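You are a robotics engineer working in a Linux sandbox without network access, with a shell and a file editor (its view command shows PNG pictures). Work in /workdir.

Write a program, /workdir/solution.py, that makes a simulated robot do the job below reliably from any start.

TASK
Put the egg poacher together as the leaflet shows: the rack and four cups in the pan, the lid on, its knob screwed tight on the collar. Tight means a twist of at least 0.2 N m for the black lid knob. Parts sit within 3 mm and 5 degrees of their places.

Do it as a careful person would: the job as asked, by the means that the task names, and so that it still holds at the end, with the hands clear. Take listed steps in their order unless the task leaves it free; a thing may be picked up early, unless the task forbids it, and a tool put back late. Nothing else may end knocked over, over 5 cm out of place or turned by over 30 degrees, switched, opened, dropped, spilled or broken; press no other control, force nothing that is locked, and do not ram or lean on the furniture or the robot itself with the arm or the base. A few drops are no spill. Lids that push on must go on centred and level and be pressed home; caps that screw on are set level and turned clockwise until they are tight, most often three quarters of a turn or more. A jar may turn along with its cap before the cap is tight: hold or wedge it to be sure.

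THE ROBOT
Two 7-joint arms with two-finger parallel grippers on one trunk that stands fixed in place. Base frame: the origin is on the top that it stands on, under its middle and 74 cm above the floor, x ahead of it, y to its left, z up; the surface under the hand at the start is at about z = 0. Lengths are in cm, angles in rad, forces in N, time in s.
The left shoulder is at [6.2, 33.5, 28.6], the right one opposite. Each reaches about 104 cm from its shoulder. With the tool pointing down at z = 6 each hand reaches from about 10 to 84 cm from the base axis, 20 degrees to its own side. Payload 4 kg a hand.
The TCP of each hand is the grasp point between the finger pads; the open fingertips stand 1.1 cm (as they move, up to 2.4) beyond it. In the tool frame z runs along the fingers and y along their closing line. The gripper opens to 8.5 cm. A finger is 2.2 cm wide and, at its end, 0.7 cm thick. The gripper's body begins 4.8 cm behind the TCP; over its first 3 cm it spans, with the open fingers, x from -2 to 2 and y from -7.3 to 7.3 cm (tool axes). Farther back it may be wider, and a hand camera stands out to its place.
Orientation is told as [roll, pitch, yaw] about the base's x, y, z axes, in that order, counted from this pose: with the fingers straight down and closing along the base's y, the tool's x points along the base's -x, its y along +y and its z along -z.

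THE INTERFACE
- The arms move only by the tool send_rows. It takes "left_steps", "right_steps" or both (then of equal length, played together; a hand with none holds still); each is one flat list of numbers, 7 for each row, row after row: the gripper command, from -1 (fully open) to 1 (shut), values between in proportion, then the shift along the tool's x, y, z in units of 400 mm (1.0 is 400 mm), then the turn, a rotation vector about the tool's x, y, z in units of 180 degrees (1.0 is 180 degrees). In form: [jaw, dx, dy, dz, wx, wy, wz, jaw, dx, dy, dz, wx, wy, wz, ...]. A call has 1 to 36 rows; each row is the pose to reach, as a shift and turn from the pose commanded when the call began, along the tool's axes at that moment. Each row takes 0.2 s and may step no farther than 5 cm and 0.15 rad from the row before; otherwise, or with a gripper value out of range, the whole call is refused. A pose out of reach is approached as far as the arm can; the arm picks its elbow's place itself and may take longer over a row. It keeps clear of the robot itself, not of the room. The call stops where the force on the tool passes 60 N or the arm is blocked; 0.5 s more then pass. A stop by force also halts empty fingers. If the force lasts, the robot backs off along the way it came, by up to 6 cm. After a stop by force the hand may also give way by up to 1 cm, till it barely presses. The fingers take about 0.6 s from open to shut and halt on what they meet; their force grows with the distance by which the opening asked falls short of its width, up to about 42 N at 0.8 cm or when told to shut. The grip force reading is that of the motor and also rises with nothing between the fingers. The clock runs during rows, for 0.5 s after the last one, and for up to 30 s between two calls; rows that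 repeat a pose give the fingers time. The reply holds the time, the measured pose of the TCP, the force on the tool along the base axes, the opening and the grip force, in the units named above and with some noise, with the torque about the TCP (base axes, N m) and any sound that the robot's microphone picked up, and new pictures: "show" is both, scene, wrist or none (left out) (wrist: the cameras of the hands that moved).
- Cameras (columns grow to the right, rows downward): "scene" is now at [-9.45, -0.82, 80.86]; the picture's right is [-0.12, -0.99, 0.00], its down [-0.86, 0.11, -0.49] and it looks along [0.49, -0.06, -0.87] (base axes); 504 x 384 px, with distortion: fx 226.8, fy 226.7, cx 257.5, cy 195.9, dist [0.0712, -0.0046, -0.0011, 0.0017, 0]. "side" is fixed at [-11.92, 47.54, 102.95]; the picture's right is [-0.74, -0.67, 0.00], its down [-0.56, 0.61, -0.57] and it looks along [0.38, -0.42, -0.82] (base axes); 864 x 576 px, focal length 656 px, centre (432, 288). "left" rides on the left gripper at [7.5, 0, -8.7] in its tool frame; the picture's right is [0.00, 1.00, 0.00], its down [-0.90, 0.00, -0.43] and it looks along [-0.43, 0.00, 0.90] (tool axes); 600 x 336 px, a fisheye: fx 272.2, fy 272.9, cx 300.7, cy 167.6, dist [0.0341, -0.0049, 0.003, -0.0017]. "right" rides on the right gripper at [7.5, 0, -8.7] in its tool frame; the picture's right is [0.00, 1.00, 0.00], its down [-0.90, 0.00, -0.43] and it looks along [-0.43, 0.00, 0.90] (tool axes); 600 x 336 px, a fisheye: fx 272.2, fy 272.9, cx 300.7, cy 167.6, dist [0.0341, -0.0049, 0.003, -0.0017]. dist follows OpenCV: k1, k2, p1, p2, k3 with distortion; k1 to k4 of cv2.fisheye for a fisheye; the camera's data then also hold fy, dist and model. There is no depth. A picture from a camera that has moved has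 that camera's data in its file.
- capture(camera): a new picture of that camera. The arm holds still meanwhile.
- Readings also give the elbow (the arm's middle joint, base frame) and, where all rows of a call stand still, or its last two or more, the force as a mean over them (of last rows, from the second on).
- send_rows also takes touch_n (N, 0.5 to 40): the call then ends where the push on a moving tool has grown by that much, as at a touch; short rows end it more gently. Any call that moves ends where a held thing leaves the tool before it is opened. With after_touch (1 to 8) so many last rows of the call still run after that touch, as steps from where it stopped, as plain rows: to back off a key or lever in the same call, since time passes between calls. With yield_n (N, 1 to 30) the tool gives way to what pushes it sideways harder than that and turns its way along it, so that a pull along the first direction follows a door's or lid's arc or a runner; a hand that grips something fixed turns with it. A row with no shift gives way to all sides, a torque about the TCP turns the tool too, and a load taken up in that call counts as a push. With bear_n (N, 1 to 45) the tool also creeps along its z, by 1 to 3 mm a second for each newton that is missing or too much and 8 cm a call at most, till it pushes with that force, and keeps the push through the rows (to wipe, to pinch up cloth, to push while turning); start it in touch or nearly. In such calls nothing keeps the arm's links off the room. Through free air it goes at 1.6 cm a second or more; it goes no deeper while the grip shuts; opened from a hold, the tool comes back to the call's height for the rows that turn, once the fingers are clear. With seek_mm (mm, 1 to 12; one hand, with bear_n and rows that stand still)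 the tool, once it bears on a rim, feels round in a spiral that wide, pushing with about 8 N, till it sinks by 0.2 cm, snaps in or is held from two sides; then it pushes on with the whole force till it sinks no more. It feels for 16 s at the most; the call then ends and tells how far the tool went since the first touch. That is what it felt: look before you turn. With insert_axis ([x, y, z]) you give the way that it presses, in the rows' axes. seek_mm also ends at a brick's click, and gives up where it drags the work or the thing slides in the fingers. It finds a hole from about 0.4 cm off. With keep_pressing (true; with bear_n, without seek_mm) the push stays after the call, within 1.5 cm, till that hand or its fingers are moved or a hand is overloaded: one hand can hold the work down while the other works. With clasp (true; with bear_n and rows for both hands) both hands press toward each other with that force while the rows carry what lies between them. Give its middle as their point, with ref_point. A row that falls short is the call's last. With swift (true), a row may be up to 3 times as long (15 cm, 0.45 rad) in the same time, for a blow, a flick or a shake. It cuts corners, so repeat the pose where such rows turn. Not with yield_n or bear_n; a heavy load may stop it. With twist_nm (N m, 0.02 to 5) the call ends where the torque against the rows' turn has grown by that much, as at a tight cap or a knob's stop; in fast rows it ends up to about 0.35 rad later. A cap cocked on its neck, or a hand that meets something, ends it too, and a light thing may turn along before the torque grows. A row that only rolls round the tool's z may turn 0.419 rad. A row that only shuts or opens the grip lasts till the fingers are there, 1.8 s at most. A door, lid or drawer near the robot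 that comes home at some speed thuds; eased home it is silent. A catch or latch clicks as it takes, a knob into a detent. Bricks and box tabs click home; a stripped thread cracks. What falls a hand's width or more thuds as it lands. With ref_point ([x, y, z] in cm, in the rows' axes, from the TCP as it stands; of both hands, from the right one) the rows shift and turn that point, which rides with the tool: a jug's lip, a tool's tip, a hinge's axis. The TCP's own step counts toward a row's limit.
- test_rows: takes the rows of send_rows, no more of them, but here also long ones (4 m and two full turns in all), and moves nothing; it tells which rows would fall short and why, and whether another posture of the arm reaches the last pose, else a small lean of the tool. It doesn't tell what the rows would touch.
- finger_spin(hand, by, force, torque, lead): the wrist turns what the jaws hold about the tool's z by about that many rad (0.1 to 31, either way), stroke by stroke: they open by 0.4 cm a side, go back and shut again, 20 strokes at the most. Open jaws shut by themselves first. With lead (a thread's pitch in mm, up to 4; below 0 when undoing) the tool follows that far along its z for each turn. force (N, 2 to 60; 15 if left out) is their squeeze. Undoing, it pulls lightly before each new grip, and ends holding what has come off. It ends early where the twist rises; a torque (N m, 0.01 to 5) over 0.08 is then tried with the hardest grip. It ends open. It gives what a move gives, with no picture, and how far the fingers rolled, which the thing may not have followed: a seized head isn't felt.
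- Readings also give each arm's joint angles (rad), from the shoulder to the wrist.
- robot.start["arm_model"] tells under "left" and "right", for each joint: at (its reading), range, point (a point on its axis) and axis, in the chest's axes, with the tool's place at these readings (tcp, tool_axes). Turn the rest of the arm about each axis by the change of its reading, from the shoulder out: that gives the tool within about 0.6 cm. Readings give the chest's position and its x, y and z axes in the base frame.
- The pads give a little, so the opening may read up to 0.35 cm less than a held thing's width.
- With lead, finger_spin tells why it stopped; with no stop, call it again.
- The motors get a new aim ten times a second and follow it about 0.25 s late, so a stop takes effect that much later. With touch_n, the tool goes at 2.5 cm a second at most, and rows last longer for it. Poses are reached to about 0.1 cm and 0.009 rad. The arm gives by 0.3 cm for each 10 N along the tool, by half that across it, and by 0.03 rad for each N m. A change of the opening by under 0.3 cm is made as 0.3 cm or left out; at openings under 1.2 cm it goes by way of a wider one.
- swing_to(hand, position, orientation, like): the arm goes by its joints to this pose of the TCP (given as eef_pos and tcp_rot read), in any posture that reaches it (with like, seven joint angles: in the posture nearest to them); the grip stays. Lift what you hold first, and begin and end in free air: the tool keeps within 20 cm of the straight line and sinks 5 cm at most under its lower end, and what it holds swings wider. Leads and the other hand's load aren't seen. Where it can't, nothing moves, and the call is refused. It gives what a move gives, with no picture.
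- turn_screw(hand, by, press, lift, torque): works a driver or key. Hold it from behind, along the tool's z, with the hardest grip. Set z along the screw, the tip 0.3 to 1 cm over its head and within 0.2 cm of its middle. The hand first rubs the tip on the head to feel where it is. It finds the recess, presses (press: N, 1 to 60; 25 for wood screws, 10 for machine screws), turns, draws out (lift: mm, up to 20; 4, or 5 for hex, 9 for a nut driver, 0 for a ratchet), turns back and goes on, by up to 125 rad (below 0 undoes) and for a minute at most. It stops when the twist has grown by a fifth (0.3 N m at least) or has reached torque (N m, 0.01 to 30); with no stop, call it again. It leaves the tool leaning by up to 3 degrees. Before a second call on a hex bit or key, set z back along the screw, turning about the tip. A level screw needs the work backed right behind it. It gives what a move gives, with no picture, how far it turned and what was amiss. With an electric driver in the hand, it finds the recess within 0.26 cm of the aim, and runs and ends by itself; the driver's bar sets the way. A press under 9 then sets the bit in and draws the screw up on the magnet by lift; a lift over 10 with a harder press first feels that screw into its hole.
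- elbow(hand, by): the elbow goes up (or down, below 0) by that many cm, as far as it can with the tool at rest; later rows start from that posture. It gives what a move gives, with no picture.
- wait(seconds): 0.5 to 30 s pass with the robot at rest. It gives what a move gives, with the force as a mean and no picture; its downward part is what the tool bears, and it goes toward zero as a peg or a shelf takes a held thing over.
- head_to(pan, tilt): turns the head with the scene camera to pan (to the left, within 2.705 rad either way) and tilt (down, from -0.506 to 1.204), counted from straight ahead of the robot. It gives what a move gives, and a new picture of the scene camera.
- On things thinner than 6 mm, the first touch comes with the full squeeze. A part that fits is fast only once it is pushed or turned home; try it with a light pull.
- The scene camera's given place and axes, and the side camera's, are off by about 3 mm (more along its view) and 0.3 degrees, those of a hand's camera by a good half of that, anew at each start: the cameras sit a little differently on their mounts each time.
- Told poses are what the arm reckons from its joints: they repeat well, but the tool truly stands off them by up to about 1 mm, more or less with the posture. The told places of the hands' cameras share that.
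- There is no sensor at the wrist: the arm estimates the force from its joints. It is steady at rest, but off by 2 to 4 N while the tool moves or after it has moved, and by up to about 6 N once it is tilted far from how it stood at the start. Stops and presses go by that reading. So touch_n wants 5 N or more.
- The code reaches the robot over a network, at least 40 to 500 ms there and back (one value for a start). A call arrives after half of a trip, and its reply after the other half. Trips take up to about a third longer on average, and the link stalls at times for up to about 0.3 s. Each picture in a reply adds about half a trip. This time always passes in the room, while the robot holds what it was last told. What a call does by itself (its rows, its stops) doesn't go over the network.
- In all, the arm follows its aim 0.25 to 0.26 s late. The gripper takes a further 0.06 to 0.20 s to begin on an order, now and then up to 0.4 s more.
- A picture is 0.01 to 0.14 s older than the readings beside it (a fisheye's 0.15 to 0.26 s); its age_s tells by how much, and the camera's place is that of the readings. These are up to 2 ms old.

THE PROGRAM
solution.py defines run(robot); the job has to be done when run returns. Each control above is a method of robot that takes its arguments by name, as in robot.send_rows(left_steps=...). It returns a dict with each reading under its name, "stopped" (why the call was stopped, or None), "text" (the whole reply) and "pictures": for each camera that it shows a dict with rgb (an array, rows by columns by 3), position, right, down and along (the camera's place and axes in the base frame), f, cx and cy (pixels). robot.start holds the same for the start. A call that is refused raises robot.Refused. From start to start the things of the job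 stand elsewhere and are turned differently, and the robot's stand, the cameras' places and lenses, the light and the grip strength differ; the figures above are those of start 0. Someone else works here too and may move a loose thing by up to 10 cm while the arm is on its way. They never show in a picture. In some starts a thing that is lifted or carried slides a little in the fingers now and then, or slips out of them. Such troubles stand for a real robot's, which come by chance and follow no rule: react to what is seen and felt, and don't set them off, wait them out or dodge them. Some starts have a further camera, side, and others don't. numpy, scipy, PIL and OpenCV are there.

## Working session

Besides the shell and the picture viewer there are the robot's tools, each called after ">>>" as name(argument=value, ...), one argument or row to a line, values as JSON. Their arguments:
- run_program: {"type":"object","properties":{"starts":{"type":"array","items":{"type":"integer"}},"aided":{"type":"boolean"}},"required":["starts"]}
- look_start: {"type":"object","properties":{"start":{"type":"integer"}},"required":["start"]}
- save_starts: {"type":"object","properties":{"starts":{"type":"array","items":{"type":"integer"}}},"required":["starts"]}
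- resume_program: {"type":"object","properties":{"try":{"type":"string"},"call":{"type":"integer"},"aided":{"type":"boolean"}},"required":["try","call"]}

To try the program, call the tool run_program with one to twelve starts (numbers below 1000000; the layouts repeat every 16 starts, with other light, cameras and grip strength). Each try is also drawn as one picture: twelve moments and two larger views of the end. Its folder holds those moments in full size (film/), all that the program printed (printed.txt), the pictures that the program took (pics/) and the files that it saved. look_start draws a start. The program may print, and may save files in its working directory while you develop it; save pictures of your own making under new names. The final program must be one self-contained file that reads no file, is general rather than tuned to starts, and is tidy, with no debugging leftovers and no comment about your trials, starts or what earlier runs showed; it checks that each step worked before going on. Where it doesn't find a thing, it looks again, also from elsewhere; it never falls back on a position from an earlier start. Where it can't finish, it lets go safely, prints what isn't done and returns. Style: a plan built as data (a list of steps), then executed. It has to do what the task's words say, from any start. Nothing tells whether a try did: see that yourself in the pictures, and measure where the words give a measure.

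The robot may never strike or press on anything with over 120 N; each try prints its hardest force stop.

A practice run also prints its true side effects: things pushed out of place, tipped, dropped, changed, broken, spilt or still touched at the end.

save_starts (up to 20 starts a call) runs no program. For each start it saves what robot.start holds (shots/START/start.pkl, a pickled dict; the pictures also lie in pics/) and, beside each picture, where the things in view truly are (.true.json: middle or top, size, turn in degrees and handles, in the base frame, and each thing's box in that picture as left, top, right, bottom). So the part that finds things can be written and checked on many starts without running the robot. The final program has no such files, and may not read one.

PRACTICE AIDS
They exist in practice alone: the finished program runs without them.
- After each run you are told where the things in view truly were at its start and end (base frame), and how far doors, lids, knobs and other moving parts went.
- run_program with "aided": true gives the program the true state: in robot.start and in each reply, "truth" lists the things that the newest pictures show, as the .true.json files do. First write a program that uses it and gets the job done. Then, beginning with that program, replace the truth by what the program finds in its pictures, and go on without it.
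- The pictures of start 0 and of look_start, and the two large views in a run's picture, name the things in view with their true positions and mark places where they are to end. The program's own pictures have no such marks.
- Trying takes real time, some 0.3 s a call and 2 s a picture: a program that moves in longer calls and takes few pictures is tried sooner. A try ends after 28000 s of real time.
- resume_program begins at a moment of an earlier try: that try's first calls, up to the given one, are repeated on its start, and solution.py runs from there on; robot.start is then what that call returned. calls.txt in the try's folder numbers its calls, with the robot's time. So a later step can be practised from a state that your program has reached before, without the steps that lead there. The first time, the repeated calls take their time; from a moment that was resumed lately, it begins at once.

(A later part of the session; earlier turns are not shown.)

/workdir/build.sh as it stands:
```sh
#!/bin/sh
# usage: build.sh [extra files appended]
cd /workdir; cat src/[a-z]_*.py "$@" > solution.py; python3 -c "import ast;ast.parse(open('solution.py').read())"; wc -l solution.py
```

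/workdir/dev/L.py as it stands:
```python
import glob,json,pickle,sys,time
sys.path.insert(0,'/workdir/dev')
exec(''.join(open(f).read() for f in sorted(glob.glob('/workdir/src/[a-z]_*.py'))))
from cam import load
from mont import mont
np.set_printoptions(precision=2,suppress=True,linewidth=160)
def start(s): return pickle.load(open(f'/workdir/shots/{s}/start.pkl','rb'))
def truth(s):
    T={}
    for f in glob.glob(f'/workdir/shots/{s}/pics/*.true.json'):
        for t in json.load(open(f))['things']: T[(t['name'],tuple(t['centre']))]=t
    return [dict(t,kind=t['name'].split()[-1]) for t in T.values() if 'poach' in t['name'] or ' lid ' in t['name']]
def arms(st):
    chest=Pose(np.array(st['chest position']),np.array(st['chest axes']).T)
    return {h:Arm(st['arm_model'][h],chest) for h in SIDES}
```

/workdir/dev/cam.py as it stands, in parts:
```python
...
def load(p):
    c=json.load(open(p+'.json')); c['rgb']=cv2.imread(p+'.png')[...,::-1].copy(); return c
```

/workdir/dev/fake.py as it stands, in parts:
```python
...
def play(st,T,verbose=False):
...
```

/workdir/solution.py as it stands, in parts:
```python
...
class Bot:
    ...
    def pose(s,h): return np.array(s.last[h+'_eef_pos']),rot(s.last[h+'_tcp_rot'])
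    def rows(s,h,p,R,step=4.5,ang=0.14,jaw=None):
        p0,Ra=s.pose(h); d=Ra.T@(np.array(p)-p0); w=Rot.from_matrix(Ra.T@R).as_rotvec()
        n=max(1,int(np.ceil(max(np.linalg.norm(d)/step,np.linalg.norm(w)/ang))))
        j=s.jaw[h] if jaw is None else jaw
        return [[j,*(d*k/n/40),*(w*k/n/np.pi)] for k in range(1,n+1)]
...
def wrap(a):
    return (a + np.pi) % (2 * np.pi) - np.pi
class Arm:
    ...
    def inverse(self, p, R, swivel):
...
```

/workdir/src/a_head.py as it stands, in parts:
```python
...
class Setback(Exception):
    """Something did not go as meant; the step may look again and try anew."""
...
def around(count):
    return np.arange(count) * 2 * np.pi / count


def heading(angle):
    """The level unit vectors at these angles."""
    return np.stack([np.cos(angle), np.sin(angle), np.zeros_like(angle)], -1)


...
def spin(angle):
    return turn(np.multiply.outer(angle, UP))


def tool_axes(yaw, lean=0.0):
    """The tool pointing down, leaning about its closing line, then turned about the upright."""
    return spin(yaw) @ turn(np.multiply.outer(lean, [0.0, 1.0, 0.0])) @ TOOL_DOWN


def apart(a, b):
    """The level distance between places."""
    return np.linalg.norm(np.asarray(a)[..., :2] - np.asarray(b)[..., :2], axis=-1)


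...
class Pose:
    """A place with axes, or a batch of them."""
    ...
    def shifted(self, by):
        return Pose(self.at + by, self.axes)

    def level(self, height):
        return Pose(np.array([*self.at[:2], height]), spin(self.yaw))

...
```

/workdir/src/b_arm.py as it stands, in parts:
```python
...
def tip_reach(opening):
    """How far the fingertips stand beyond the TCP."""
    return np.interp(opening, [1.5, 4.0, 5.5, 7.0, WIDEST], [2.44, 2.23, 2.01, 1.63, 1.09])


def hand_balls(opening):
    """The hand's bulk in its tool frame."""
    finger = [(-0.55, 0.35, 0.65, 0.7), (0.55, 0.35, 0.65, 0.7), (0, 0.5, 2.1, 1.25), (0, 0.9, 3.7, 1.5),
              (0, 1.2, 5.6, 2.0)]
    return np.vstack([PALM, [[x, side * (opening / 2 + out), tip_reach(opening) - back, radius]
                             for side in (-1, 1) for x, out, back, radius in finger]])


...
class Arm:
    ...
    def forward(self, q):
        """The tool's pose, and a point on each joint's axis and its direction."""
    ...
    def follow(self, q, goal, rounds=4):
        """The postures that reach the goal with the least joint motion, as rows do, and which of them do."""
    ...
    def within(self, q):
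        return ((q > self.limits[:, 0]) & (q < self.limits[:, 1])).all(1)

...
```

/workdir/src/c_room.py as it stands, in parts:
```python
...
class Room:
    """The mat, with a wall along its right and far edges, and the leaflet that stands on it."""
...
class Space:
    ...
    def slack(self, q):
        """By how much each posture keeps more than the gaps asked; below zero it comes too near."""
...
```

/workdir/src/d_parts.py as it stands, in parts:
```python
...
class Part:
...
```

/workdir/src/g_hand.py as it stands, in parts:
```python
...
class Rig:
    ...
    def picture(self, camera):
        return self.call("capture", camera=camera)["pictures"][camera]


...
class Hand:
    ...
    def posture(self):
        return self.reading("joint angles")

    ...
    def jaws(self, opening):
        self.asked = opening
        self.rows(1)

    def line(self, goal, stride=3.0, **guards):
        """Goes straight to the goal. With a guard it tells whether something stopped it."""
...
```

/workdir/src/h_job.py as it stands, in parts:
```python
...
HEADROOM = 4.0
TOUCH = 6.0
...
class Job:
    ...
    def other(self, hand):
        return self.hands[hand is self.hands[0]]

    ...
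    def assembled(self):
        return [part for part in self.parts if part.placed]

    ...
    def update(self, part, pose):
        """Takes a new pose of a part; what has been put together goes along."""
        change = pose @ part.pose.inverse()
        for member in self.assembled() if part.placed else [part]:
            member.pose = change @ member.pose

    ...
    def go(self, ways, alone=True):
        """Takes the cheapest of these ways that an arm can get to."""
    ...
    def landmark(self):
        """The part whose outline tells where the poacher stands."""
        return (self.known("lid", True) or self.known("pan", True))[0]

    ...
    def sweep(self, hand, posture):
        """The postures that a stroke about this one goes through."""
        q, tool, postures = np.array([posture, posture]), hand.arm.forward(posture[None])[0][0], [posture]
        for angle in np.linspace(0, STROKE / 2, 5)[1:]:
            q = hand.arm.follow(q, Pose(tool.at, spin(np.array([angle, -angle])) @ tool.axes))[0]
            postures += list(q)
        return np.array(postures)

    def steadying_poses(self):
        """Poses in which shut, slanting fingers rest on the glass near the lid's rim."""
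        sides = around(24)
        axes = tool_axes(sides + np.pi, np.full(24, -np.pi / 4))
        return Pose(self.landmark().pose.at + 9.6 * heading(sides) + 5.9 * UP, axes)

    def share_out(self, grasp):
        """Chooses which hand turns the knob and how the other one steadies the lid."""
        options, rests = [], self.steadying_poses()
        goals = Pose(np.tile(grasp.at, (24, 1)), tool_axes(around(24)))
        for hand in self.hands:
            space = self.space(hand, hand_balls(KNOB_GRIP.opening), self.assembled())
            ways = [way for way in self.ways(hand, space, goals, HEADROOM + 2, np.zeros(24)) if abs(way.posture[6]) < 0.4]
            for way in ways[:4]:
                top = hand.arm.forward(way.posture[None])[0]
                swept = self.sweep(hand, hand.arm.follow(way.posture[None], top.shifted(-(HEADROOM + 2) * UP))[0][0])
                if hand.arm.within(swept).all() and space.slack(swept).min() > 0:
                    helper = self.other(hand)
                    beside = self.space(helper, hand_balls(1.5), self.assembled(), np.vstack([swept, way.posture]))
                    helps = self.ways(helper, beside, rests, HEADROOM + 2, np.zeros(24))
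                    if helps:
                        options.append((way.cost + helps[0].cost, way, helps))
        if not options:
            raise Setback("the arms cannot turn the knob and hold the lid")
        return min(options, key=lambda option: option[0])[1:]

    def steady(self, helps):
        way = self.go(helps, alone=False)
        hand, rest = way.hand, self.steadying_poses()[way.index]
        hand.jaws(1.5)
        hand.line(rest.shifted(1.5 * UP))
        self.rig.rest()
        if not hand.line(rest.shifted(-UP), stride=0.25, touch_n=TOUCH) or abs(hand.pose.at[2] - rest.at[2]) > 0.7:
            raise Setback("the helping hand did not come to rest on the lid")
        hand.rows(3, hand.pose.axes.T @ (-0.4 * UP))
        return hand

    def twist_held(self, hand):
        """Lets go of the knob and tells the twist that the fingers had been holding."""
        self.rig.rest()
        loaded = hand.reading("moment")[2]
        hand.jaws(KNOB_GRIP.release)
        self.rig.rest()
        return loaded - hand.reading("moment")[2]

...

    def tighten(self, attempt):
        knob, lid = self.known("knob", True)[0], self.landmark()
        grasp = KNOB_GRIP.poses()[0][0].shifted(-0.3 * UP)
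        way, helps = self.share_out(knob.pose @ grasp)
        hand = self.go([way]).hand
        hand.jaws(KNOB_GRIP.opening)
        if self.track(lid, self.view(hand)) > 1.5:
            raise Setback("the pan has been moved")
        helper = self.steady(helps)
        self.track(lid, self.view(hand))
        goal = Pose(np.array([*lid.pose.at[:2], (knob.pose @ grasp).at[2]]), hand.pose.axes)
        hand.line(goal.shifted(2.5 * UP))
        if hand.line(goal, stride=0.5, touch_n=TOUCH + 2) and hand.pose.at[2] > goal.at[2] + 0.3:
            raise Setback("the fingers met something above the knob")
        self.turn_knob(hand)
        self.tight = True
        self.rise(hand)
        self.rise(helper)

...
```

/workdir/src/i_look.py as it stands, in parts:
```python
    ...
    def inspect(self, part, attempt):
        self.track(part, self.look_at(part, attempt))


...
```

```bash
cd /workdir/dev; cat > t2.py <<'E'
from fake import *
o=Job.share_out
def so(self,g):
    w,h=o(self,g); print(w.hand.side,w.cost,w.posture,len(h)); 
    for x in h[:5]: print('   ',x.cost,x.index*15,x.posture, x.hand.arm.forward(x.posture[None])[1][0,3])
    return w,h
Job.share_out=so
for s in (7,0,8,6,14): play(start(s),truth(s))
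E
python3 t2.py | cut -c1-150 | awk '!s[$0]++'
```

```text
left 0.45807140375833494 [ 0.94  0.37  0.    1.78 -0.    0.99 -0.15] 2
    2.173887713911675 150 [ 1.62  0.68 -0.01  1.69  0.66  1.33  0.64] [ 5.18 -6.58 61.32]
    2.5009734646041393 150 [ 1.36  0.73 -0.43  1.68  0.84  1.5   0.46] [12.59 -5.87 60.07]
screw the knob tight: no arm can get there
left 3.108624468950438e-16 [ 0.94  0.37  0.    1.78 -0.    0.99 -0.15] 2
left 1.1657341758564144e-15 [ 0.94  0.37  0.    1.78 -0.    0.99 -0.15] 2
Not done: screw the knob tight
   sim 382s cpu 7s swings 41 [rack 0.00] [cup 0.00] [cup 0.15] [cup 0.15] [cup 0.15] [lid 0.00] [collar 0.15] [knob 0.00]
right 0.3016198831388942 [ 0.49  0.28  0.    1.91 -0.    0.95 -0.23] 18
    1.346660697714463 165 [ 1.48  0.56 -0.04  1.97  1.26  0.8   0.88] [ 8.52 10.94 64.33]
    1.3780696426259316 180 [ 1.52  0.68 -0.03  1.69  0.99  1.04  0.95] [ 7.83  6.51 61.23]
    1.5606130756599166 165 [ 1.16  0.62 -0.49  1.96  1.4   1.04  0.8 ] [16.15 11.06 63.04]
    1.5761963276717834 180 [ 1.26  0.74 -0.44  1.68  1.19  1.24  0.83] [15.08  6.44 59.93]
    1.6746508408989587 150 [1.45 0.45 0.07 2.2  1.69 0.55 0.71] [ 8.71 14.83 66.44]
The egg poacher is put together.
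   sim 506s cpu 5s swings 44 [rack 0.00] [cup 0.00] [cup 0.00] [cup 0.00] [cup 0.00] [lid 0.00] [collar 0.30] [knob 0.15]
left 0.2937456513839404 [ 0.84  0.43  0.    1.68 -0.    1.03  0.21] 4
    1.770396263212834 165 [ 1.57  0.57 -0.02  1.95  0.88  1.11  0.68] [  6.56 -10.42  64.1 ]
    2.0671493293920755 165 [ 1.25  0.63 -0.49  1.93  1.04  1.31  0.53] [14.32 -9.94 62.81]
    2.5757337982553072 180 [ 1.22  0.52 -0.54  2.19  1.21  1.16  0.5 ] [ 13.68 -13.87  65.29]
    3.00805193636291 105 [1.36 1.08 0.34 0.83 0.2  1.87 0.73] [14.4   3.32 48.16]
   sim 516s cpu 5s swings 43 [rack 0.00] [cup 0.15] [cup 0.00] [cup 0.00] [cup 0.15] [lid 0.00] [collar 0.00] [knob 0.00]
right 0.5569554400807851 [ 0.56  0.56 -0.53  1.56  0.3   1.11 -0.38] 9
    1.6274638104631176 210 [ 1.51  0.62 -0.01  1.83  0.74  1.23  0.64] [ 8.01  8.73 62.89]
    1.8062879142432617 210 [ 1.21  0.67 -0.46  1.82  0.91  1.41  0.47] [15.7   8.8  61.61]
    2.4323961298288284 195 [ 1.57  0.5  -0.03  2.09  0.91  1.06  0.61] [ 6.46 12.71 65.44]
    2.536898722849674 195 [ 1.22  0.57 -0.52  2.07  1.05  1.27  0.45] [14.26 12.15 64.18]
    2.764770194495525 180 [ 1.62  0.39 -0.03  2.34  1.14  0.9   0.54] [ 5.78 16.93 67.46]
   sim 622s cpu 8s swings 53 [rack 0.00] [cup 0.00] [cup 0.00] [cup* 0.30] [cup 0.00] [cup* 0.00] [cup 0.00] [lid 0.00] [collar 0.00] [knob* 0.45] [kn
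right 0.8125706539655204 [ 0.33  0.23  0.    1.98 -0.    0.93  0.19] 9
    1.8790413766051528 165 [ 1.48  0.65 -0.04  1.76  1.16  0.85  1.02] [ 8.75  7.66 62.07]
    1.896084377322008 150 [1.43 0.54 0.01 2.01 1.51 0.58 0.92] [ 9.61 11.74 64.72]
    2.073360190904668 165 [ 1.21  0.71 -0.46  1.75  1.35  1.08  0.93] [16.01  7.78 60.75]
    2.1716254002065707 150 [ 1.08  0.6  -0.49  2.    1.61  0.84  0.91] [17.66 12.61 63.5 ]
    2.240226300411526 150 [1.81 0.58 0.54 2.02 1.32 0.31 1.02] [ 1.11 10.19 63.62]
   sim 563s cpu 6s swings 44 [rack 0.00] [cup 0.00] [cup 0.15] [cup* 0.45] [cup 0.00] [cup 0.15] [lid 0.00] [collar 0.00] [knob 0.00]
```

```bash
cd /workdir; python3 - <<'E'
s=open('src/h_job.py').read()
a=s.index('    def steadying_poses(self):'); b=s.index('    def twist_held(self, hand):')
s=s[:a]+'''    def steadying_poses(self):
        """Poses in which slanting fingers rest on the glass near the lid's rim, and the cost of each."""
        side, slant = np.array(list(product(around(24), (0.0, -0.4, 0.4, -0.8, 0.8)))).T
        axes = tool_axes(side + slant + np.pi, np.full(len(side), -np.pi / 4))
        corner = self.landmark().pose.at + 8.5 * heading(side) + 3.5 * UP
        return Pose(corner - PAD_HALF * axes[..., 0] - tip_reach(1.5) * axes[..., 2], axes), 1.5 * np.abs(slant)

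    def share_out(self, at):
        """Chooses how one hand turns the knob from this place, and the ways for the other to steady the lid."""
        options, rise = [], HEADROOM + 2
        rests, costs = self.steadying_poses()
        goals = Pose(np.tile(at, (24, 1)), tool_axes(around(24)))
        for hand in self.hands:
            space = self.space(hand, hand_balls(KNOB_GRIP.opening), self.assembled())
            ways = [way for way in self.ways(hand, space, goals, rise, np.zeros(24)) if abs(way.posture[6]) < 0.6]
            for way in ways[:6]:
                swept = self.sweep(hand, hand.arm.follow(way.posture[None], goals[way.index])[0][0])
                if hand.arm.within(swept).all() and space.slack(swept).min() > 0:
                    helper = self.other(hand)
                    beside = self.space(helper, hand_balls(1.5), self.assembled(), np.vstack([swept, way.posture]))
                    helps = self.ways(helper, beside, rests, rise, costs)
                    if helps:
                        options.append((way.cost + helps[0].cost, way, helps))
        if not options:
            raise Setback("the arms cannot turn the knob and hold the lid")
        return min(options, key=lambda option: option[0])[1:]

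    def steady(self, helps):
        """Rests one hand on the lid with about 10 N, so that lid and pan stay put while the knob turns."""
        way = self.go(helps)
        hand, rest = way.hand, self.steadying_poses()[0][way.index]
        hand.jaws(1.5)
        hand.line(rest.shifted(1.5 * UP))
        self.rig.rest()
        if not hand.line(rest.shifted(-UP), stride=0.25, touch_n=TOUCH) or abs(hand.pose.at[2] - rest.at[2]) > 0.8:
            raise Setback("the helping hand did not come to rest on the lid")
        hand.rows(3, hand.pose.axes.T @ (-0.4 * UP))
        return hand

'''+s[b:]
a=s.index('    def tighten(self, attempt):'); b=s.index('        hand.line(goal.shifted(2.5 * UP))\n        if hand.line(goal, stride=0.5')
s=s[:a]+'''    def tighten(self, attempt):
        lid = self.landmark()
        if attempt:
            self.inspect(lid, attempt)
        hold = (KINDS["knob"].seats[0].at[2] + KNOB_GRIP.tips - 0.3 + tip_reach(KNOB_GRIP.width)) * UP
        way, helps = self.share_out(lid.pose.at + hold)
        helper = self.steady(helps)
        hand = self.go([way], alone=False).hand
        hand.jaws(KNOB_GRIP.opening)
        if self.track(lid, self.view(hand)) > 1.5:
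            raise Setback("the pan has been moved")
        goal = Pose(lid.pose.at + hold, tool_axes(around(24)[way.index]))
'''+s[b:]
open('src/h_job.py','w').write(s)
E
cat > dev/w_log.py <<'E'


# ======== dev wrapper: logging
import pickle, time as _time
REC = []
LOG = open("log.txt", "w")
def log(*a):
    print(*a, file=LOG, flush=True)
np.set_printoptions(precision=2, suppress=True, linewidth=200)
_call = Rig.call
def call(self, control, **a):
    try:
        r = _call(self, control, **a)
    except Setback as e:
        log("REFUSED", control, str(e)[:300]); raise
    self.n = getattr(self, "n", 0) + 1
    side = a.get("hand") or next((k[:-6] for k in a if k.endswith("_steps")), None)
    if side:
        self.side = side
        g = {k: v for k, v in a.items() if k in ("touch_n", "twist_nm")}
        extra = np.abs(np.array(a["like"]) - r[side + "_joint angles"]).max().round(2) if "like" in a else len(a[side + "_steps"]) // 7
        log(self.n, r["time_s"], control[:5], side[0], extra, g or "", r[side + "_eef_pos"], r[side + "_tcp_rot"], "w", r[side + "_gripper_width"], r[side + "_grasp_force"],
            "F", r[side + "_wrist_force"], "Mz", r[side + "_moment"][2], (r["stopped"] or "")[:90], {k: v for k, v in r.items() if "sound" in k or "hear" in k} or "")
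    elif control == "wait" and getattr(self, "side", None) and getattr(self, "screwing", 0):
        log(self.n, "   rest Mz", r[self.side + "_moment"][2], "F", r["left_wrist_force"], r["right_wrist_force"])
    if control == "capture":
        self.truth = r.get("truth")
        self.keep(a["camera"], r["pictures"][a["camera"]])
    return r
def keep(self, cam, p):
    J = self.job
    REC.append(dict(n=getattr(self, "n", 0), cam=cam, pic={**p, "rgb": cv2.imencode(".png", np.asarray(p["rgb"]))[1]}, truth=self.truth, tags=[],
                    state={k: v for k, v in self.state.items() if k not in ("pictures", "text", "truth")},
                    loads={h.side: (h.load.part.kind.name, h.load.grasp.at, h.load.grasp.axes) for h in J.hands if h.load}))
Rig.call, Rig.keep = call, keep
_init = Job.__init__
def init(self, robot):
    _init(self, robot); self.rig.job = self; self.rig.truth = robot.start.get("truth")
    for cam, p in robot.start["pictures"].items(): self.rig.keep(cam, p)
Job.__init__ = init
_carry = carry_out
def carry_out(job, step):
    log("=====", step.what, job.rig.state["time_s"])
    job.rig.screwing = "screw" in step.what
    return _carry(job, step)
_sinit = Setback.__init__
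def sinit(self, *a):
    _sinit(self, *a); log("!!!!! SETBACK", *a)
Setback.__init__ = sinit
_run = run
def run(robot):
    t0 = _time.time()
    try:
        _run(robot)
    finally:
        pickle.dump(REC, open("rec.pkl", "wb")); print("real s", round(_time.time() - t0), "sim", REC[-1]["state"]["time_s"])
def true_of(rig, kind, near):
    T = [t for t in rig.truth or () if t["name"].split()[-1] == kind.name and ("poach" in t["name"] or " lid " in t["name"])]
    if not T: return None
    t = min(T, key=lambda t: apart(t["centre"], near.at))
    period = {"pan": np.pi, "rack": np.pi / 2, "cup": 2 * np.pi}.get(kind.name)
    yaw = near.yaw + (wrap(np.radians(t["yaw"]) - near.yaw, period) if period else 0)
    p = Pose(np.array([*t["centre"][:2], t["centre"][2] - kind.top / 2]), spin(yaw)); p.t = t
    return p
E
cat > dev/w_truth.py <<'E'


# ======== dev wrapper: truth in place of perception
def take_stock(self):
    lf = [t for t in self.rig.truth if "poacher leaflet" in t["name"]][0]["centre"]
    self.room = Room(lf[1] - 60, lf[1] + 60, -8, lf[0] + 12, np.array([lf[0] - 9.65, lf[1], 0]))
def overview(self):
    self.rig.rest()
    for cam in ("scene", "left", "right", "side"):
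        self.rig.picture(cam); REC[-1]["tags"].append(("overview",))
        for t in self.rig.truth:
            k = t["name"].split()[-1]
            if k in KINDS and ("poach" in t["name"] or " lid " in t["name"]) and not any(p.kind.name == k and apart(p.pose.at, t["centre"]) < 1 for p in self.parts):
                self.parts.append(Part(KINDS[k], Pose(np.array([*t["centre"][:2], 0.]), spin(np.radians(t["yaw"]))), k == "pan"))
def track(self, part, view):
    p = true_of(self.rig, part.kind, part.pose)
    if p is None: raise Setback(f"{part.kind.name} not in view")
    REC[-1]["tags"].append(("track", part.kind.name, p.at, p.yaw))
    d = apart(p.at, part.pose.at); log("   track", part.kind.name, p.t["centre"], p.t["yaw"], p.t["tilt"], "moved", d.round(2))
    if not part.placed: part.pose = p.level(p.at[2] if p.at[2] > .3 else 0)
    else: self.update(part, p.level(part.pose.at[2]))
    return d
def gauge(self, hand, view):
    part = hand.load.part; p = true_of(self.rig, part.kind, part.pose)
    if p is None: log("   gauge: not in truth"); return
    REC[-1]["tags"].append(("gauge", part.kind.name, p.at, p.yaw))
    log("   gauge", part.kind.name, "true-believed", p.at - part.pose.at, round(np.degrees(wrap(p.yaw - part.pose.yaw)), 1), "tilt", p.t["tilt"])
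    part.pose = Pose(p.at, spin(wrap(p.yaw - part.pose.yaw)) @ part.pose.axes); hand.load.grasp = part.pose.inverse() @ hand.pose
def confirm(self, hand, part, seat):
    view = self.view(hand); self.track(self.landmark(), view)
    p = true_of(self.rig, part.kind, part.pose)
    if p is None: return
    REC[-1]["tags"].append(("confirm", part.kind.name, p.at, p.yaw))
    log("   confirm", part.kind.name, p.at - part.pose.at, round(np.degrees(wrap(p.yaw - part.pose.yaw)), 1), "tilt", p.t["tilt"])
Job.take_stock, Job.overview, Job.track, Job.gauge, Job.confirm = take_stock, overview, track, gauge, confirm
E
cd dev; python3 fake.py 7 8 6 14 11 2>&1 | cut -c1-200; cd ..; ./build.sh dev/w_log.py dev/w_truth.py
```

```text
7 The egg poacher is put together.
   sim 522s cpu 6s swings 44 [rack 0.00] [cup 0.00] [cup 0.15] [cup 0.15] [cup 0.15] [lid 0.00] [collar 0.15] [knob 0.00]
8 The egg poacher is put together.
   sim 503s cpu 6s swings 41 [rack 0.00] [cup 0.15] [cup 0.00] [cup 0.00] [cup 0.15] [lid 0.00] [collar 0.00] [knob 0.00]
6 The egg poacher is put together.
   sim 613s cpu 10s swings 50 [rack 0.00] [cup 0.00] [cup 0.00] [cup* 0.30] [cup 0.00] [cup* 0.00] [cup 0.00] [lid 0.00] [collar 0.00] [knob* 0.45] [knob 0.00]
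14 The egg poacher is put together.
   sim 565s cpu 7s swings 44 [rack 0.00] [cup 0.00] [cup 0.15] [cup* 0.45] [cup 0.00] [cup 0.15] [lid 0.00] [collar 0.00] [knob 0.00]
11 The egg poacher is put together.
   sim 544s cpu 7s swings 42 [rack 0.00] [cup 0.00] [cup 0.00] [cup* 0.30] [cup 0.00] [cup 0.15] [lid 0.00] [collar 0.30] [knob 0.00]
1114 solution.py
```

>>> run_program(
  starts=[6,0],
  aided=true,
)

```text
start 6: the program ran to its end; ended at 1214 s after 692 calls; force stops 0; side effects: none; picture: runs/011_start6/film.png
truly, at the start (base frame, cm): poacher pan middle [35.4, 4.4, 2.8], turned -90.0 degrees; poacher rack middle [43.4, 31.9, 1.4], turned -70.0 degrees; poaching cup middle [22.6, 24.5, 2.3], turned -9.0 degrees; poaching cup middle [16.1, 8.9, 2.3], turned 20.0 degrees; poaching cup middle [20.0, 38.0, 2.3], turned -162.0 degrees; poaching cup middle [9.7, -19.0, 2.3], turned -117.0 degrees; glass poacher lid middle [36.3, -37.3, 3.3], turned 167.0 degrees; steel lid collar middle [25.0, -15.7, 0.5], turned -9.0 degrees; black lid knob middle [10.9, 0.6, 1.4], turned 2.0 degrees; egg poacher leaflet middle [66.8, 4.4, 13.3], turned -90.0 degrees
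truly, at the end (base frame, cm): poacher pan middle [35.8, 4.2, 2.8], turned -95.0 degrees; poacher rack middle [35.8, 4.2, 5.8], turned 174.0 degrees; poaching cup middle [39.8, 7.6, 4.4], turned 40.0 degrees; poaching cup middle [39.2, 0.1, 4.4], turned -51.0 degrees; poaching cup middle [32.5, 8.3, 4.4], turned 129.0 degrees; poaching cup middle [31.8, 0.8, 4.4], turned -141.0 degrees; glass poacher lid middle [35.7, 4.3, 8.2], turned -42.0 degrees; steel lid collar middle [35.6, 4.3, 9.7], turned 140.0 degrees; black lid knob middle [35.7, 4.3, 11.6], turned 171.0 degrees
set the rack into the pan: the rack has been moved
put the lid on: the lid slipped out of the fingers
put the lid on: the right arm did not arrive (stopped (right hand): the held thing left the tool; the commanded pose is now the measured one)
screw the knob tight: the knob did not get tight
screw the knob tight: the knob did not get tight
screw the knob tight: the knob did not get tight
Not done: screw the knob tight
real s 4705 sim 995.9

start 0: the program ran to its end; ended at 1215 s after 589 calls; force stops 0; side effects: none; picture: runs/011_start0/film.png
truly, at the start (base frame, cm): poacher pan middle [38.8, -15.4, 2.8], turned 89.0 degrees; poacher rack middle [46.3, 29.9, 1.4], turned 144.0 degrees; poaching cup middle [39.5, 6.2, 2.3], turned 22.0 degrees; poaching cup middle [11.2, 9.3, 2.3], turned 80.0 degrees; poaching cup middle [18.5, 24.5, 2.3], turned 46.0 degrees; poaching cup middle [11.2, -17.4, 2.3], turned 110.0 degrees; glass poacher lid middle [52.2, -46.9, 3.3], turned -74.0 degrees; steel lid collar middle [16.5, -30.0, 0.5], turned -70.0 degrees; black lid knob middle [29.8, -38.3, 1.4], turned 166.0 degrees; egg poacher leaflet middle [65.6, -10.1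, 13.3], turned -88.0 degrees
truly, at the end (base frame, cm): poacher pan middle [39.2, -15.7, 2.8], turned 83.0 degrees; poacher rack middle [39.1, -15.8, 5.8], turned 83.0 degrees; poaching cup middle [42.4, -20.0, 4.4], turned -53.0 degrees; poaching cup middle [35.9, -11.6, 4.4], turned 128.0 degrees; poaching cup middle [43.4, -12.5, 4.4], turned 38.0 degrees; poaching cup middle [35.1, -19.1, 4.4], turned -143.0 degrees; glass poacher lid middle [39.1, -15.8, 8.2], turned 152.0 degrees; steel lid collar middle [39.1, -15.7, 9.7], turned 121.0 degrees; black lid knob middle [39.1, -15.8, 11.6], turned -19.0 degrees
screw the knob tight: the knob did not get tight
screw the knob tight: the knob did not get tight
screw the knob tight: the knob did not get tight
Not done: screw the knob tight
real s 4919 sim 958.6
```

```bash
cd /workdir; ls runs/011_start6; grep -v -E "^[0-9]+ [0-9.]+ " runs/011_start6/log.txt | grep -v "rest Mz" | cut -c1-140 | head -90
```

```text
calls.txt
film
film.png
log.txt
pics
printed.txt
rec.pkl
solution.py
===== find the pan and the parts 0.0
   track pan [35.4, 4.4, 2.8] -90.0 0 moved 0.0
===== set the rack into the pan 21.8
   track rack [43.4, 31.9, 1.4] -70.0 0 moved 0.0
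   track rack [46.0, 38.7, 1.4] -68.0 0 moved 7.28
!!!!! SETBACK the rack has been moved
   track pan [35.4, 4.4, 2.8] -90.0 0 moved 0.0
   track rack [46.0, 38.7, 1.4] -68.0 0 moved 0.0
   track rack [46.0, 38.7, 1.4] -68.0 0 moved 0.0
   gauge rack true-believed [ 0.09  0.01 -0.04] 0.0 tilt 0
   gauge rack true-believed [ 0.12  0.05 -0.03] -0.2 tilt 0
   track pan [35.4, 4.4, 2.8] -90.0 0 moved 0.0
   track pan [35.4, 4.4, 2.8] -90.0 0 moved 0.0
   confirm rack [-0.03  0.03  0.  ] -0.0 tilt 0
===== set cup 1 into the rack 81.7
   track cup [22.6, 24.5, 2.3] -9.0 0 moved 0.0
   track cup [22.6, 24.5, 2.3] -9.0 0 moved 0.0
   gauge cup true-believed [ 0.04  0.01 -0.1 ] 0.0 tilt 0
   gauge cup true-believed [0.03 0.02 0.02] 0.1 tilt 0
   track pan [35.4, 4.4, 2.8] -90.0 0 moved 0.0
   track pan [35.4, 4.4, 2.8] -90.0 0 moved 0.0
   confirm cup [-0.  0. -0.] 0.0 tilt 0
===== set cup 2 into the rack 123.8
   track cup [16.1, 8.9, 2.3] 20.0 0 moved 0.0
   track cup [16.1, 8.9, 2.3] 20.0 0 moved 0.0
   gauge cup true-believed [ 0.01 -0.05  0.02] 0.0 tilt 0
   gauge cup true-believed [-0.08  0.02 -0.25] 0.3 tilt 0
   track pan [35.4, 4.4, 2.8] -90.0 0 moved 0.0
   track pan [35.4, 4.4, 2.8] -90.0 0 moved 0.0
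   confirm cup [ 0.05 -0.05 -0.  ] 0.0 tilt 0
===== set cup 3 into the rack 156.0
   track cup [20.0, 38.0, 2.3] -162.0 0 moved 0.0
   track cup [20.0, 38.0, 2.3] -162.0 0 moved 0.0
   gauge cup true-believed [ 0.01 -0.08 -0.07] 1.0 tilt 0
   track cup [39.0, 30.1, 2.3] 180.0 0 moved 0.03
   track cup [39.0, 30.1, 2.3] 180.0 0 moved 0.0
   gauge cup true-believed [-0.02  0.08 -0.04] 1.0 tilt 0
   gauge cup true-believed [-0.06 -0.11  0.04] -0.0 tilt 0
   track pan [35.4, 4.4, 2.8] -90.0 0 moved 0.0
   track pan [35.4, 4.4, 2.8] -90.0 0 moved 0.0
   confirm cup [ 0.02  0.03 -0.  ] 0.1 tilt 0
===== set cup 4 into the rack 221.4
   track cup [9.7, -19.0, 2.3] -117.0 0 moved 0.0
   track cup [9.7, -19.0, 2.3] -117.0 0 moved 0.0
   gauge cup true-believed [ 0.    0.02 -0.08] 0.0 tilt 0
   track cup [39.1, 30.0, 2.3] -23.0 0 moved 0.01
   track cup [39.1, 30.0, 2.3] -23.0 0 moved 0.0
   gauge cup true-believed [ 0.13 -0.09 -0.01] 0.0 tilt 0
   gauge cup true-believed [ 0.1  -0.05  0.1 ] 0.1 tilt 0
   track pan [35.4, 4.4, 2.8] -90.0 0 moved 0.0
   track pan [35.4, 4.4, 2.8] -90.0 0 moved 0.0
   confirm cup [-0.08  0.02 -0.  ] 0.1 tilt 0
===== put the lid on 297.9
   track lid [36.3, -37.3, 3.3] 167.0 0 moved 0.0
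   track lid [36.3, -37.3, 3.3] 167.0 0 moved 0.0
   gauge lid true-believed [-0.09  0.04  0.06] 0.0 tilt 0
!!!!! SETBACK the lid slipped out of the fingers
!!!!! SETBACK the right arm did not arrive (stopped (right hand): the held thing left the tool; the commanded pose is now the measured one)
   track pan [35.4, 4.4, 2.8] -90.0 0 moved 0.0
   track lid [36.3, -37.3, 3.3] 167.0 0 moved 0.05
   track lid [36.3, -37.3, 3.3] 167.0 0 moved 0.0
   gauge lid true-believed [ 0.02 -0.02 -0.07] 0.0 tilt 0
   gauge lid true-believed [-0.02  0.02  0.15] 0.0 tilt 0
   track pan [35.4, 4.4, 2.8] -90.0 0 moved 0.0
   track lid [35.5, 4.5, 8.2] -150.0 0 moved 0.05
   confirm lid [0.   0.   0.05] 0.0 tilt 0
===== put the collar on the lid's stud 363.9
   track collar [25.0, -15.7, 0.5] -9.0 0 moved 0.0
   track collar [25.0, -15.7, 0.5] -9.0 0 moved 0.0
   gauge collar true-believed [ 0.11 -0.01 -0.05] 0.0 tilt 0
   gauge collar true-believed [-0.09 -0.01  0.05] 0.0 tilt 0
   track lid [35.5, 4.5, 8.2] -150.0 0 moved 0.0
   track lid [35.5, 4.5, 8.2] -150.0 0 moved 0.0
   confirm collar [ 0.   -0.01  0.05] 0.0 tilt 0
===== put the knob on the stud 400.2
   track knob [10.9, 0.6, 1.4] 2.0 0 moved 0.0
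   track knob [10.9, 0.6, 1.4] 2.0 0 moved 0.0
   gauge knob true-believed [-0.04 -0.15  0.05] 0.0 tilt 0
   track knob [38.9, -21.1, 1.4] 60.0 0 moved 0.16
   track knob [38.9, -21.1, 1.4] 60.0 0 moved 0.0
   gauge knob true-believed [ 0.16  0.02 -0.04] 0.0 tilt 0
   gauge knob true-believed [-0.06 -0.12 -0.04] 0.0 tilt 0
   track lid [35.5, 4.5, 8.2] -150.0 0 moved 0.0
   track lid [35.5, 4.5, 8.2] -150.0 0 moved 0.0
   confirm knob [ 0.03  0.02 -0.  ] 0.0 tilt 0
===== screw the knob tight 463.6
   track lid [35.5, 4.5, 8.1] -150.0 0 moved 0.0
!!!!! SETBACK the knob did not get tight
   track lid [35.7, 4.4, 8.2] -35.0 0 moved 0.22
   track lid [35.7, 4.4, 8.1] -35.0 0 moved 0.0
```

```bash
cd /workdir; awk '/===== screw/{f=1} f' runs/011_start0/log.txt | cut -c1-210 | sed -n '1,22p;64,104p' | sed 's/stopped (right hand): //'
```

```text
===== screw the knob tight 362.3
238 369.8 swing l 0.01  [29.78, -12.96, 16.87] [0.0, -0.785, -0.258] w 4.8 0.0 F [-2.5, 0.4, -2.9] Mz -0.4  
239 371.1 send_ l 1  [29.77, -12.97, 16.9] [0.0, -0.785, -0.26] w 1.52 0.0 F [-2.3, -0.5, -2.3] Mz -0.29  
240 372.4 send_ l 2  [29.74, -12.88, 12.37] [0.002, -0.787, -0.267] w 1.52 0.0 F [-2.1, -0.9, -0.6] Mz -0.16  
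241    rest Mz -0.16 F [-2.0, -0.8, -0.6] [-1.1, -2.1, 1.3]
242 376.4 send_ l 11 {'touch_n': 6.0} [29.74, -13.01, 10.88] [0.0, -0.787, -0.265] w 1.52 0.1 F [-1.2, 0.9, -1.2] Mz -0.39 stopped in row 10 (left hand): the force on the tool changed by as much as was asked; t
243 377.8 send_ l 3  [29.76, -13.05, 10.85] [-0.005, -0.791, -0.262] w 1.52 0.1 F [-2.7, 1.3, 5.7] Mz -0.36  
244 381.5 swing r 0.05  [38.89, -15.39, 19.75] [0.002, 0.0, -2.876] w 2.2 0.0 F [-1.3, 0.2, 0.9] Mz -0.03  
245 382.8 send_ r 1  [38.9, -15.39, 19.78] [0.0, 0.002, -2.876] w 5.2 0.0 F [-1.4, 0.0, 1.0] Mz 0.0  
246    rest Mz -0.02 F [-2.7, 1.3, 5.8] [-1.4, -0.1, 0.9]
   track lid [38.9, -15.4, 8.1] -31.0 0 moved 0.0
248 385.6 send_ r 2  [38.87, -15.45, 16.23] [0.0, -0.002, -2.885] w 5.2 0.0 F [-0.4, -0.3, 2.1] Mz -0.1  
249 387.4 send_ r 5 {'touch_n': 8.0} [38.9, -15.41, 13.79] [0.0, -0.004, -2.874] w 5.2 0.1 F [-1.2, -1.3, 1.1] Mz 0.0  
250 389.4 send_ r 5  [38.95, -15.37, 13.79] [0.0, 0.0, -1.176] w 5.2 0.1 F [-0.6, -0.2, 1.7] Mz 0.0  
251 391.2 send_ r 1  [38.92, -15.36, 13.8] [-0.002, 0.0, -1.178] w 3.56 41.6 F [-1.4, -0.2, 2.3] Mz -0.04  
252    rest Mz -0.02 F [-2.6, 1.2, 5.7] [-1.5, -0.4, 2.2]
253 397.8 send_ r 23 {'twist_nm': 0.45} [38.94, -15.4, 13.75] [-0.002, 0.003, 1.704] w 3.56 41.9 F [0.6, -2.6, 0.6] Mz 0.02  
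254    rest Mz 0.03 F [-3.0, 1.8, 6.1] [0.5, -2.6, 0.7]
255 400.2 send_ r 1  [38.94, -15.37, 13.78] [-0.002, 0.003, 1.704] w 4.76 0.1 F [-0.1, -0.2, 0.4] Mz -0.1  
256    rest Mz -0.11 F [-3.0, 1.7, 6.0] [0.0, -0.1, 0.8]
257 404.9 send_ r 9  [38.91, -15.4, 13.84] [-0.002, 0.004, -1.168] w 4.76 0.1 F [-0.9, -1.1, 1.0] Mz -0.12  
258 406.0 send_ r 1  [38.95, -15.36, 13.81] [-0.002, 0.0, -1.171] w 3.52 41.3 F [0.6, -1.0, 1.3] Mz -0.05  
300 506.7 send_ r 1  [38.94, -15.39, 13.78] [0.0, 0.004, -1.176] w 3.56 41.4 F [0.3, 0.0, 0.6] Mz -0.15  
301    rest Mz -0.12 F [-2.9, 0.6, 5.5] [0.4, -0.1, 0.6]
302 512.0 send_ r 23 {'twist_nm': 0.45} [38.91, -15.43, 13.76] [0.0, 0.003, -2.71] w 3.56 41.8 F [-0.5, 1.1, 1.2] Mz -0.01 stopped in row 11 (right hand): the torque grew by the amount asked; the commanded pose
303    rest Mz -0.05 F [-2.1, 0.3, -0.6] [-0.7, 0.7, 1.4]
304 514.4 send_ r 1  [38.94, -15.45, 13.75] [0.0, 0.003, -2.702] w 4.8 0.1 F [-0.7, 0.2, 1.3] Mz 0.0  
305    rest Mz -0.01 F [-2.0, 0.5, -0.6] [-0.6, 0.1, 1.2]
306 517.9 send_ r 4  [38.92, -15.47, 13.72] [0.005, 0.002, -1.175] w 4.8 0.0 F [-1.0, -1.0, 1.3] Mz -0.03  
307 519.7 send_ r 1  [38.97, -15.47, 13.76] [0.004, 0.002, -1.175] w 3.56 41.8 F [-1.2, -1.0, 1.6] Mz -0.04  
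308    rest Mz -0.01 F [-1.8, 1.1, -0.9] [-1.1, -1.2, 1.7]
309 529.1 send_ r 23 {'twist_nm': 0.45} [38.92, -15.39, 13.71] [-0.005, -0.002, 1.705] w 3.6 39.8 F [-1.0, -0.2, -2.0] Mz -0.03  
310    rest Mz -0.05 F [-1.3, 0.3, -0.9] [-1.2, -0.2, -2.2]
311 532.3 send_ r 1  [38.96, -15.43, 13.75] [-0.005, -0.002, 1.705] w 4.84 0.0 F [-0.7, -0.3, 0.3] Mz 0.06  
312    rest Mz 0.05 F [-1.4, 0.4, -1.7] [-0.7, -0.4, 0.2]
313 537.4 send_ r 9  [38.92, -15.47, 13.72] [0.002, 0.003, -1.168] w 4.84 0.0 F [-0.9, -0.4, 1.5] Mz -0.05  
314 538.7 send_ r 1  [38.96, -15.47, 13.73] [0.002, 0.002, -1.171] w 3.6 41.7 F [-0.8, -0.2, 1.6] Mz -0.18  
315    rest Mz -0.05 F [-1.3, 0.2, -1.7] [-1.1, 0.3, 0.8]
316 548.5 send_ r 23 {'twist_nm': 0.45} [38.95, -15.46, 13.71] [-0.003, 0.002, 1.715] w 3.56 42.1 F [-0.3, -0.1, 0.5] Mz -0.06  
317    rest Mz -0.05 F [-1.5, 0.8, -1.2] [-0.3, -0.1, 0.4]
318 551.8 send_ r 1  [38.96, -15.43, 13.75] [-0.003, 0.002, 1.715] w 4.76 0.0 F [-0.2, -0.8, 1.7] Mz -0.1  
319    rest Mz -0.1 F [-1.7, 1.3, -2.0] [-0.2, -0.7, 1.6]
320 556.9 send_ r 9  [38.92, -15.46, 13.72] [0.006, 0.003, -1.178] w 4.76 0.1 F [-0.5, -1.5, -0.2] Mz -0.02  
321 558.6 send_ r 1  [38.95, -15.44, 13.77] [0.005, 0.002, -1.181] w 3.56 42.0 F [-0.6, -1.7, 0.8] Mz -0.04  
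322    rest Mz -0.07 F [-1.7, 1.2, -2.0] [-0.7, -2.0, 1.3]
323 567.9 send_ r 23 {'twist_nm': 0.45} [38.9, -15.46, 13.71] [-0.003, 0.002, 1.703] w 3.56 41.6 F [-0.5, 0.1, -1.3] Mz 0.09  
324    rest Mz 0.09 F [-2.6, -0.1, 0.0] [-0.7, 0.2, -1.5]
325 571.1 send_ r 1  [38.93, -15.43, 13.74] [-0.003, 0.002, 1.703] w 4.76 0.1 F [-0.8, 0.5, 0.3] Mz 0.02  
326    rest Mz 0.02 F [-2.7, 0.1, -0.3] [-0.8, 0.5, 0.3]
327 576.3 send_ r 9  [38.93, -15.44, 13.75] [0.005, 0.002, -1.169] w 4.76 0.0 F [-0.3, -1.2, 0.7] Mz 0.05  
328 578.2 send_ r 1  [38.93, -15.44, 13.76] [0.005, 0.002, -1.171] w 3.6 41.4 F [0.0, -0.9, 0.9] Mz 0.1  
329    rest Mz 0.05 F [-2.8, 0.0, -0.6] [0.4, -1.2, 1.9]
330 584.9 send_ r 23 {'twist_nm': 0.45} [38.92, -15.48, 13.64] [-0.006, 0.0, 1.711] w 3.56 39.9 F [0.2, -1.2, 0.9] Mz -0.06  
331    rest Mz -0.11 F [-2.1, -1.3, -1.4] [0.1, -0.8, 0.8]
332 587.5 send_ r 1  [38.92, -15.48, 13.73] [-0.006, 0.0, 1.712] w 4.76 0.0 F [-0.2, -0.9, 1.2] Mz -0.11  
333    rest Mz -0.11 F [-2.0, -1.2, -1.4] [-0.3, -1.0, 1.3]
334 592.6 send_ r 9  [38.91, -15.47, 13.73] [0.005, 0.004, -1.169] w 4.76 0.0 F [-0.1, -0.9, 0.6] Mz -0.06  
335 594.5 send_ r 1  [38.93, -15.48, 13.76] [0.007, 0.002, -1.173] w 3.56 41.6 F [-0.2, -0.7, 0.5] Mz -0.1  
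336    rest Mz -0.13 F [-1.8, -1.2, -1.2] [-0.3, -0.9, 0.7]
337 603.5 send_ r 23 {'twist_nm': 0.45} [38.93, -15.4, 13.7] [-0.004, 0.0, 1.71] w 3.56 41.7 F [-1.2, -1.0, 0.4] Mz 0.03  
338    rest Mz -0.04 F [-2.3, 0.3, -2.1] [-0.8, -1.2, 0.3]
339 605.9 send_ r 1  [38.95, -15.45, 13.7] [-0.004, 0.002, 1.71] w 4.76 0.1 F [-0.8, -1.4, 0.4] Mz 0.03  
340    rest Mz 0.05 F [-2.3, 0.7, -2.3] [-0.7, -1.3, 0.4]
```

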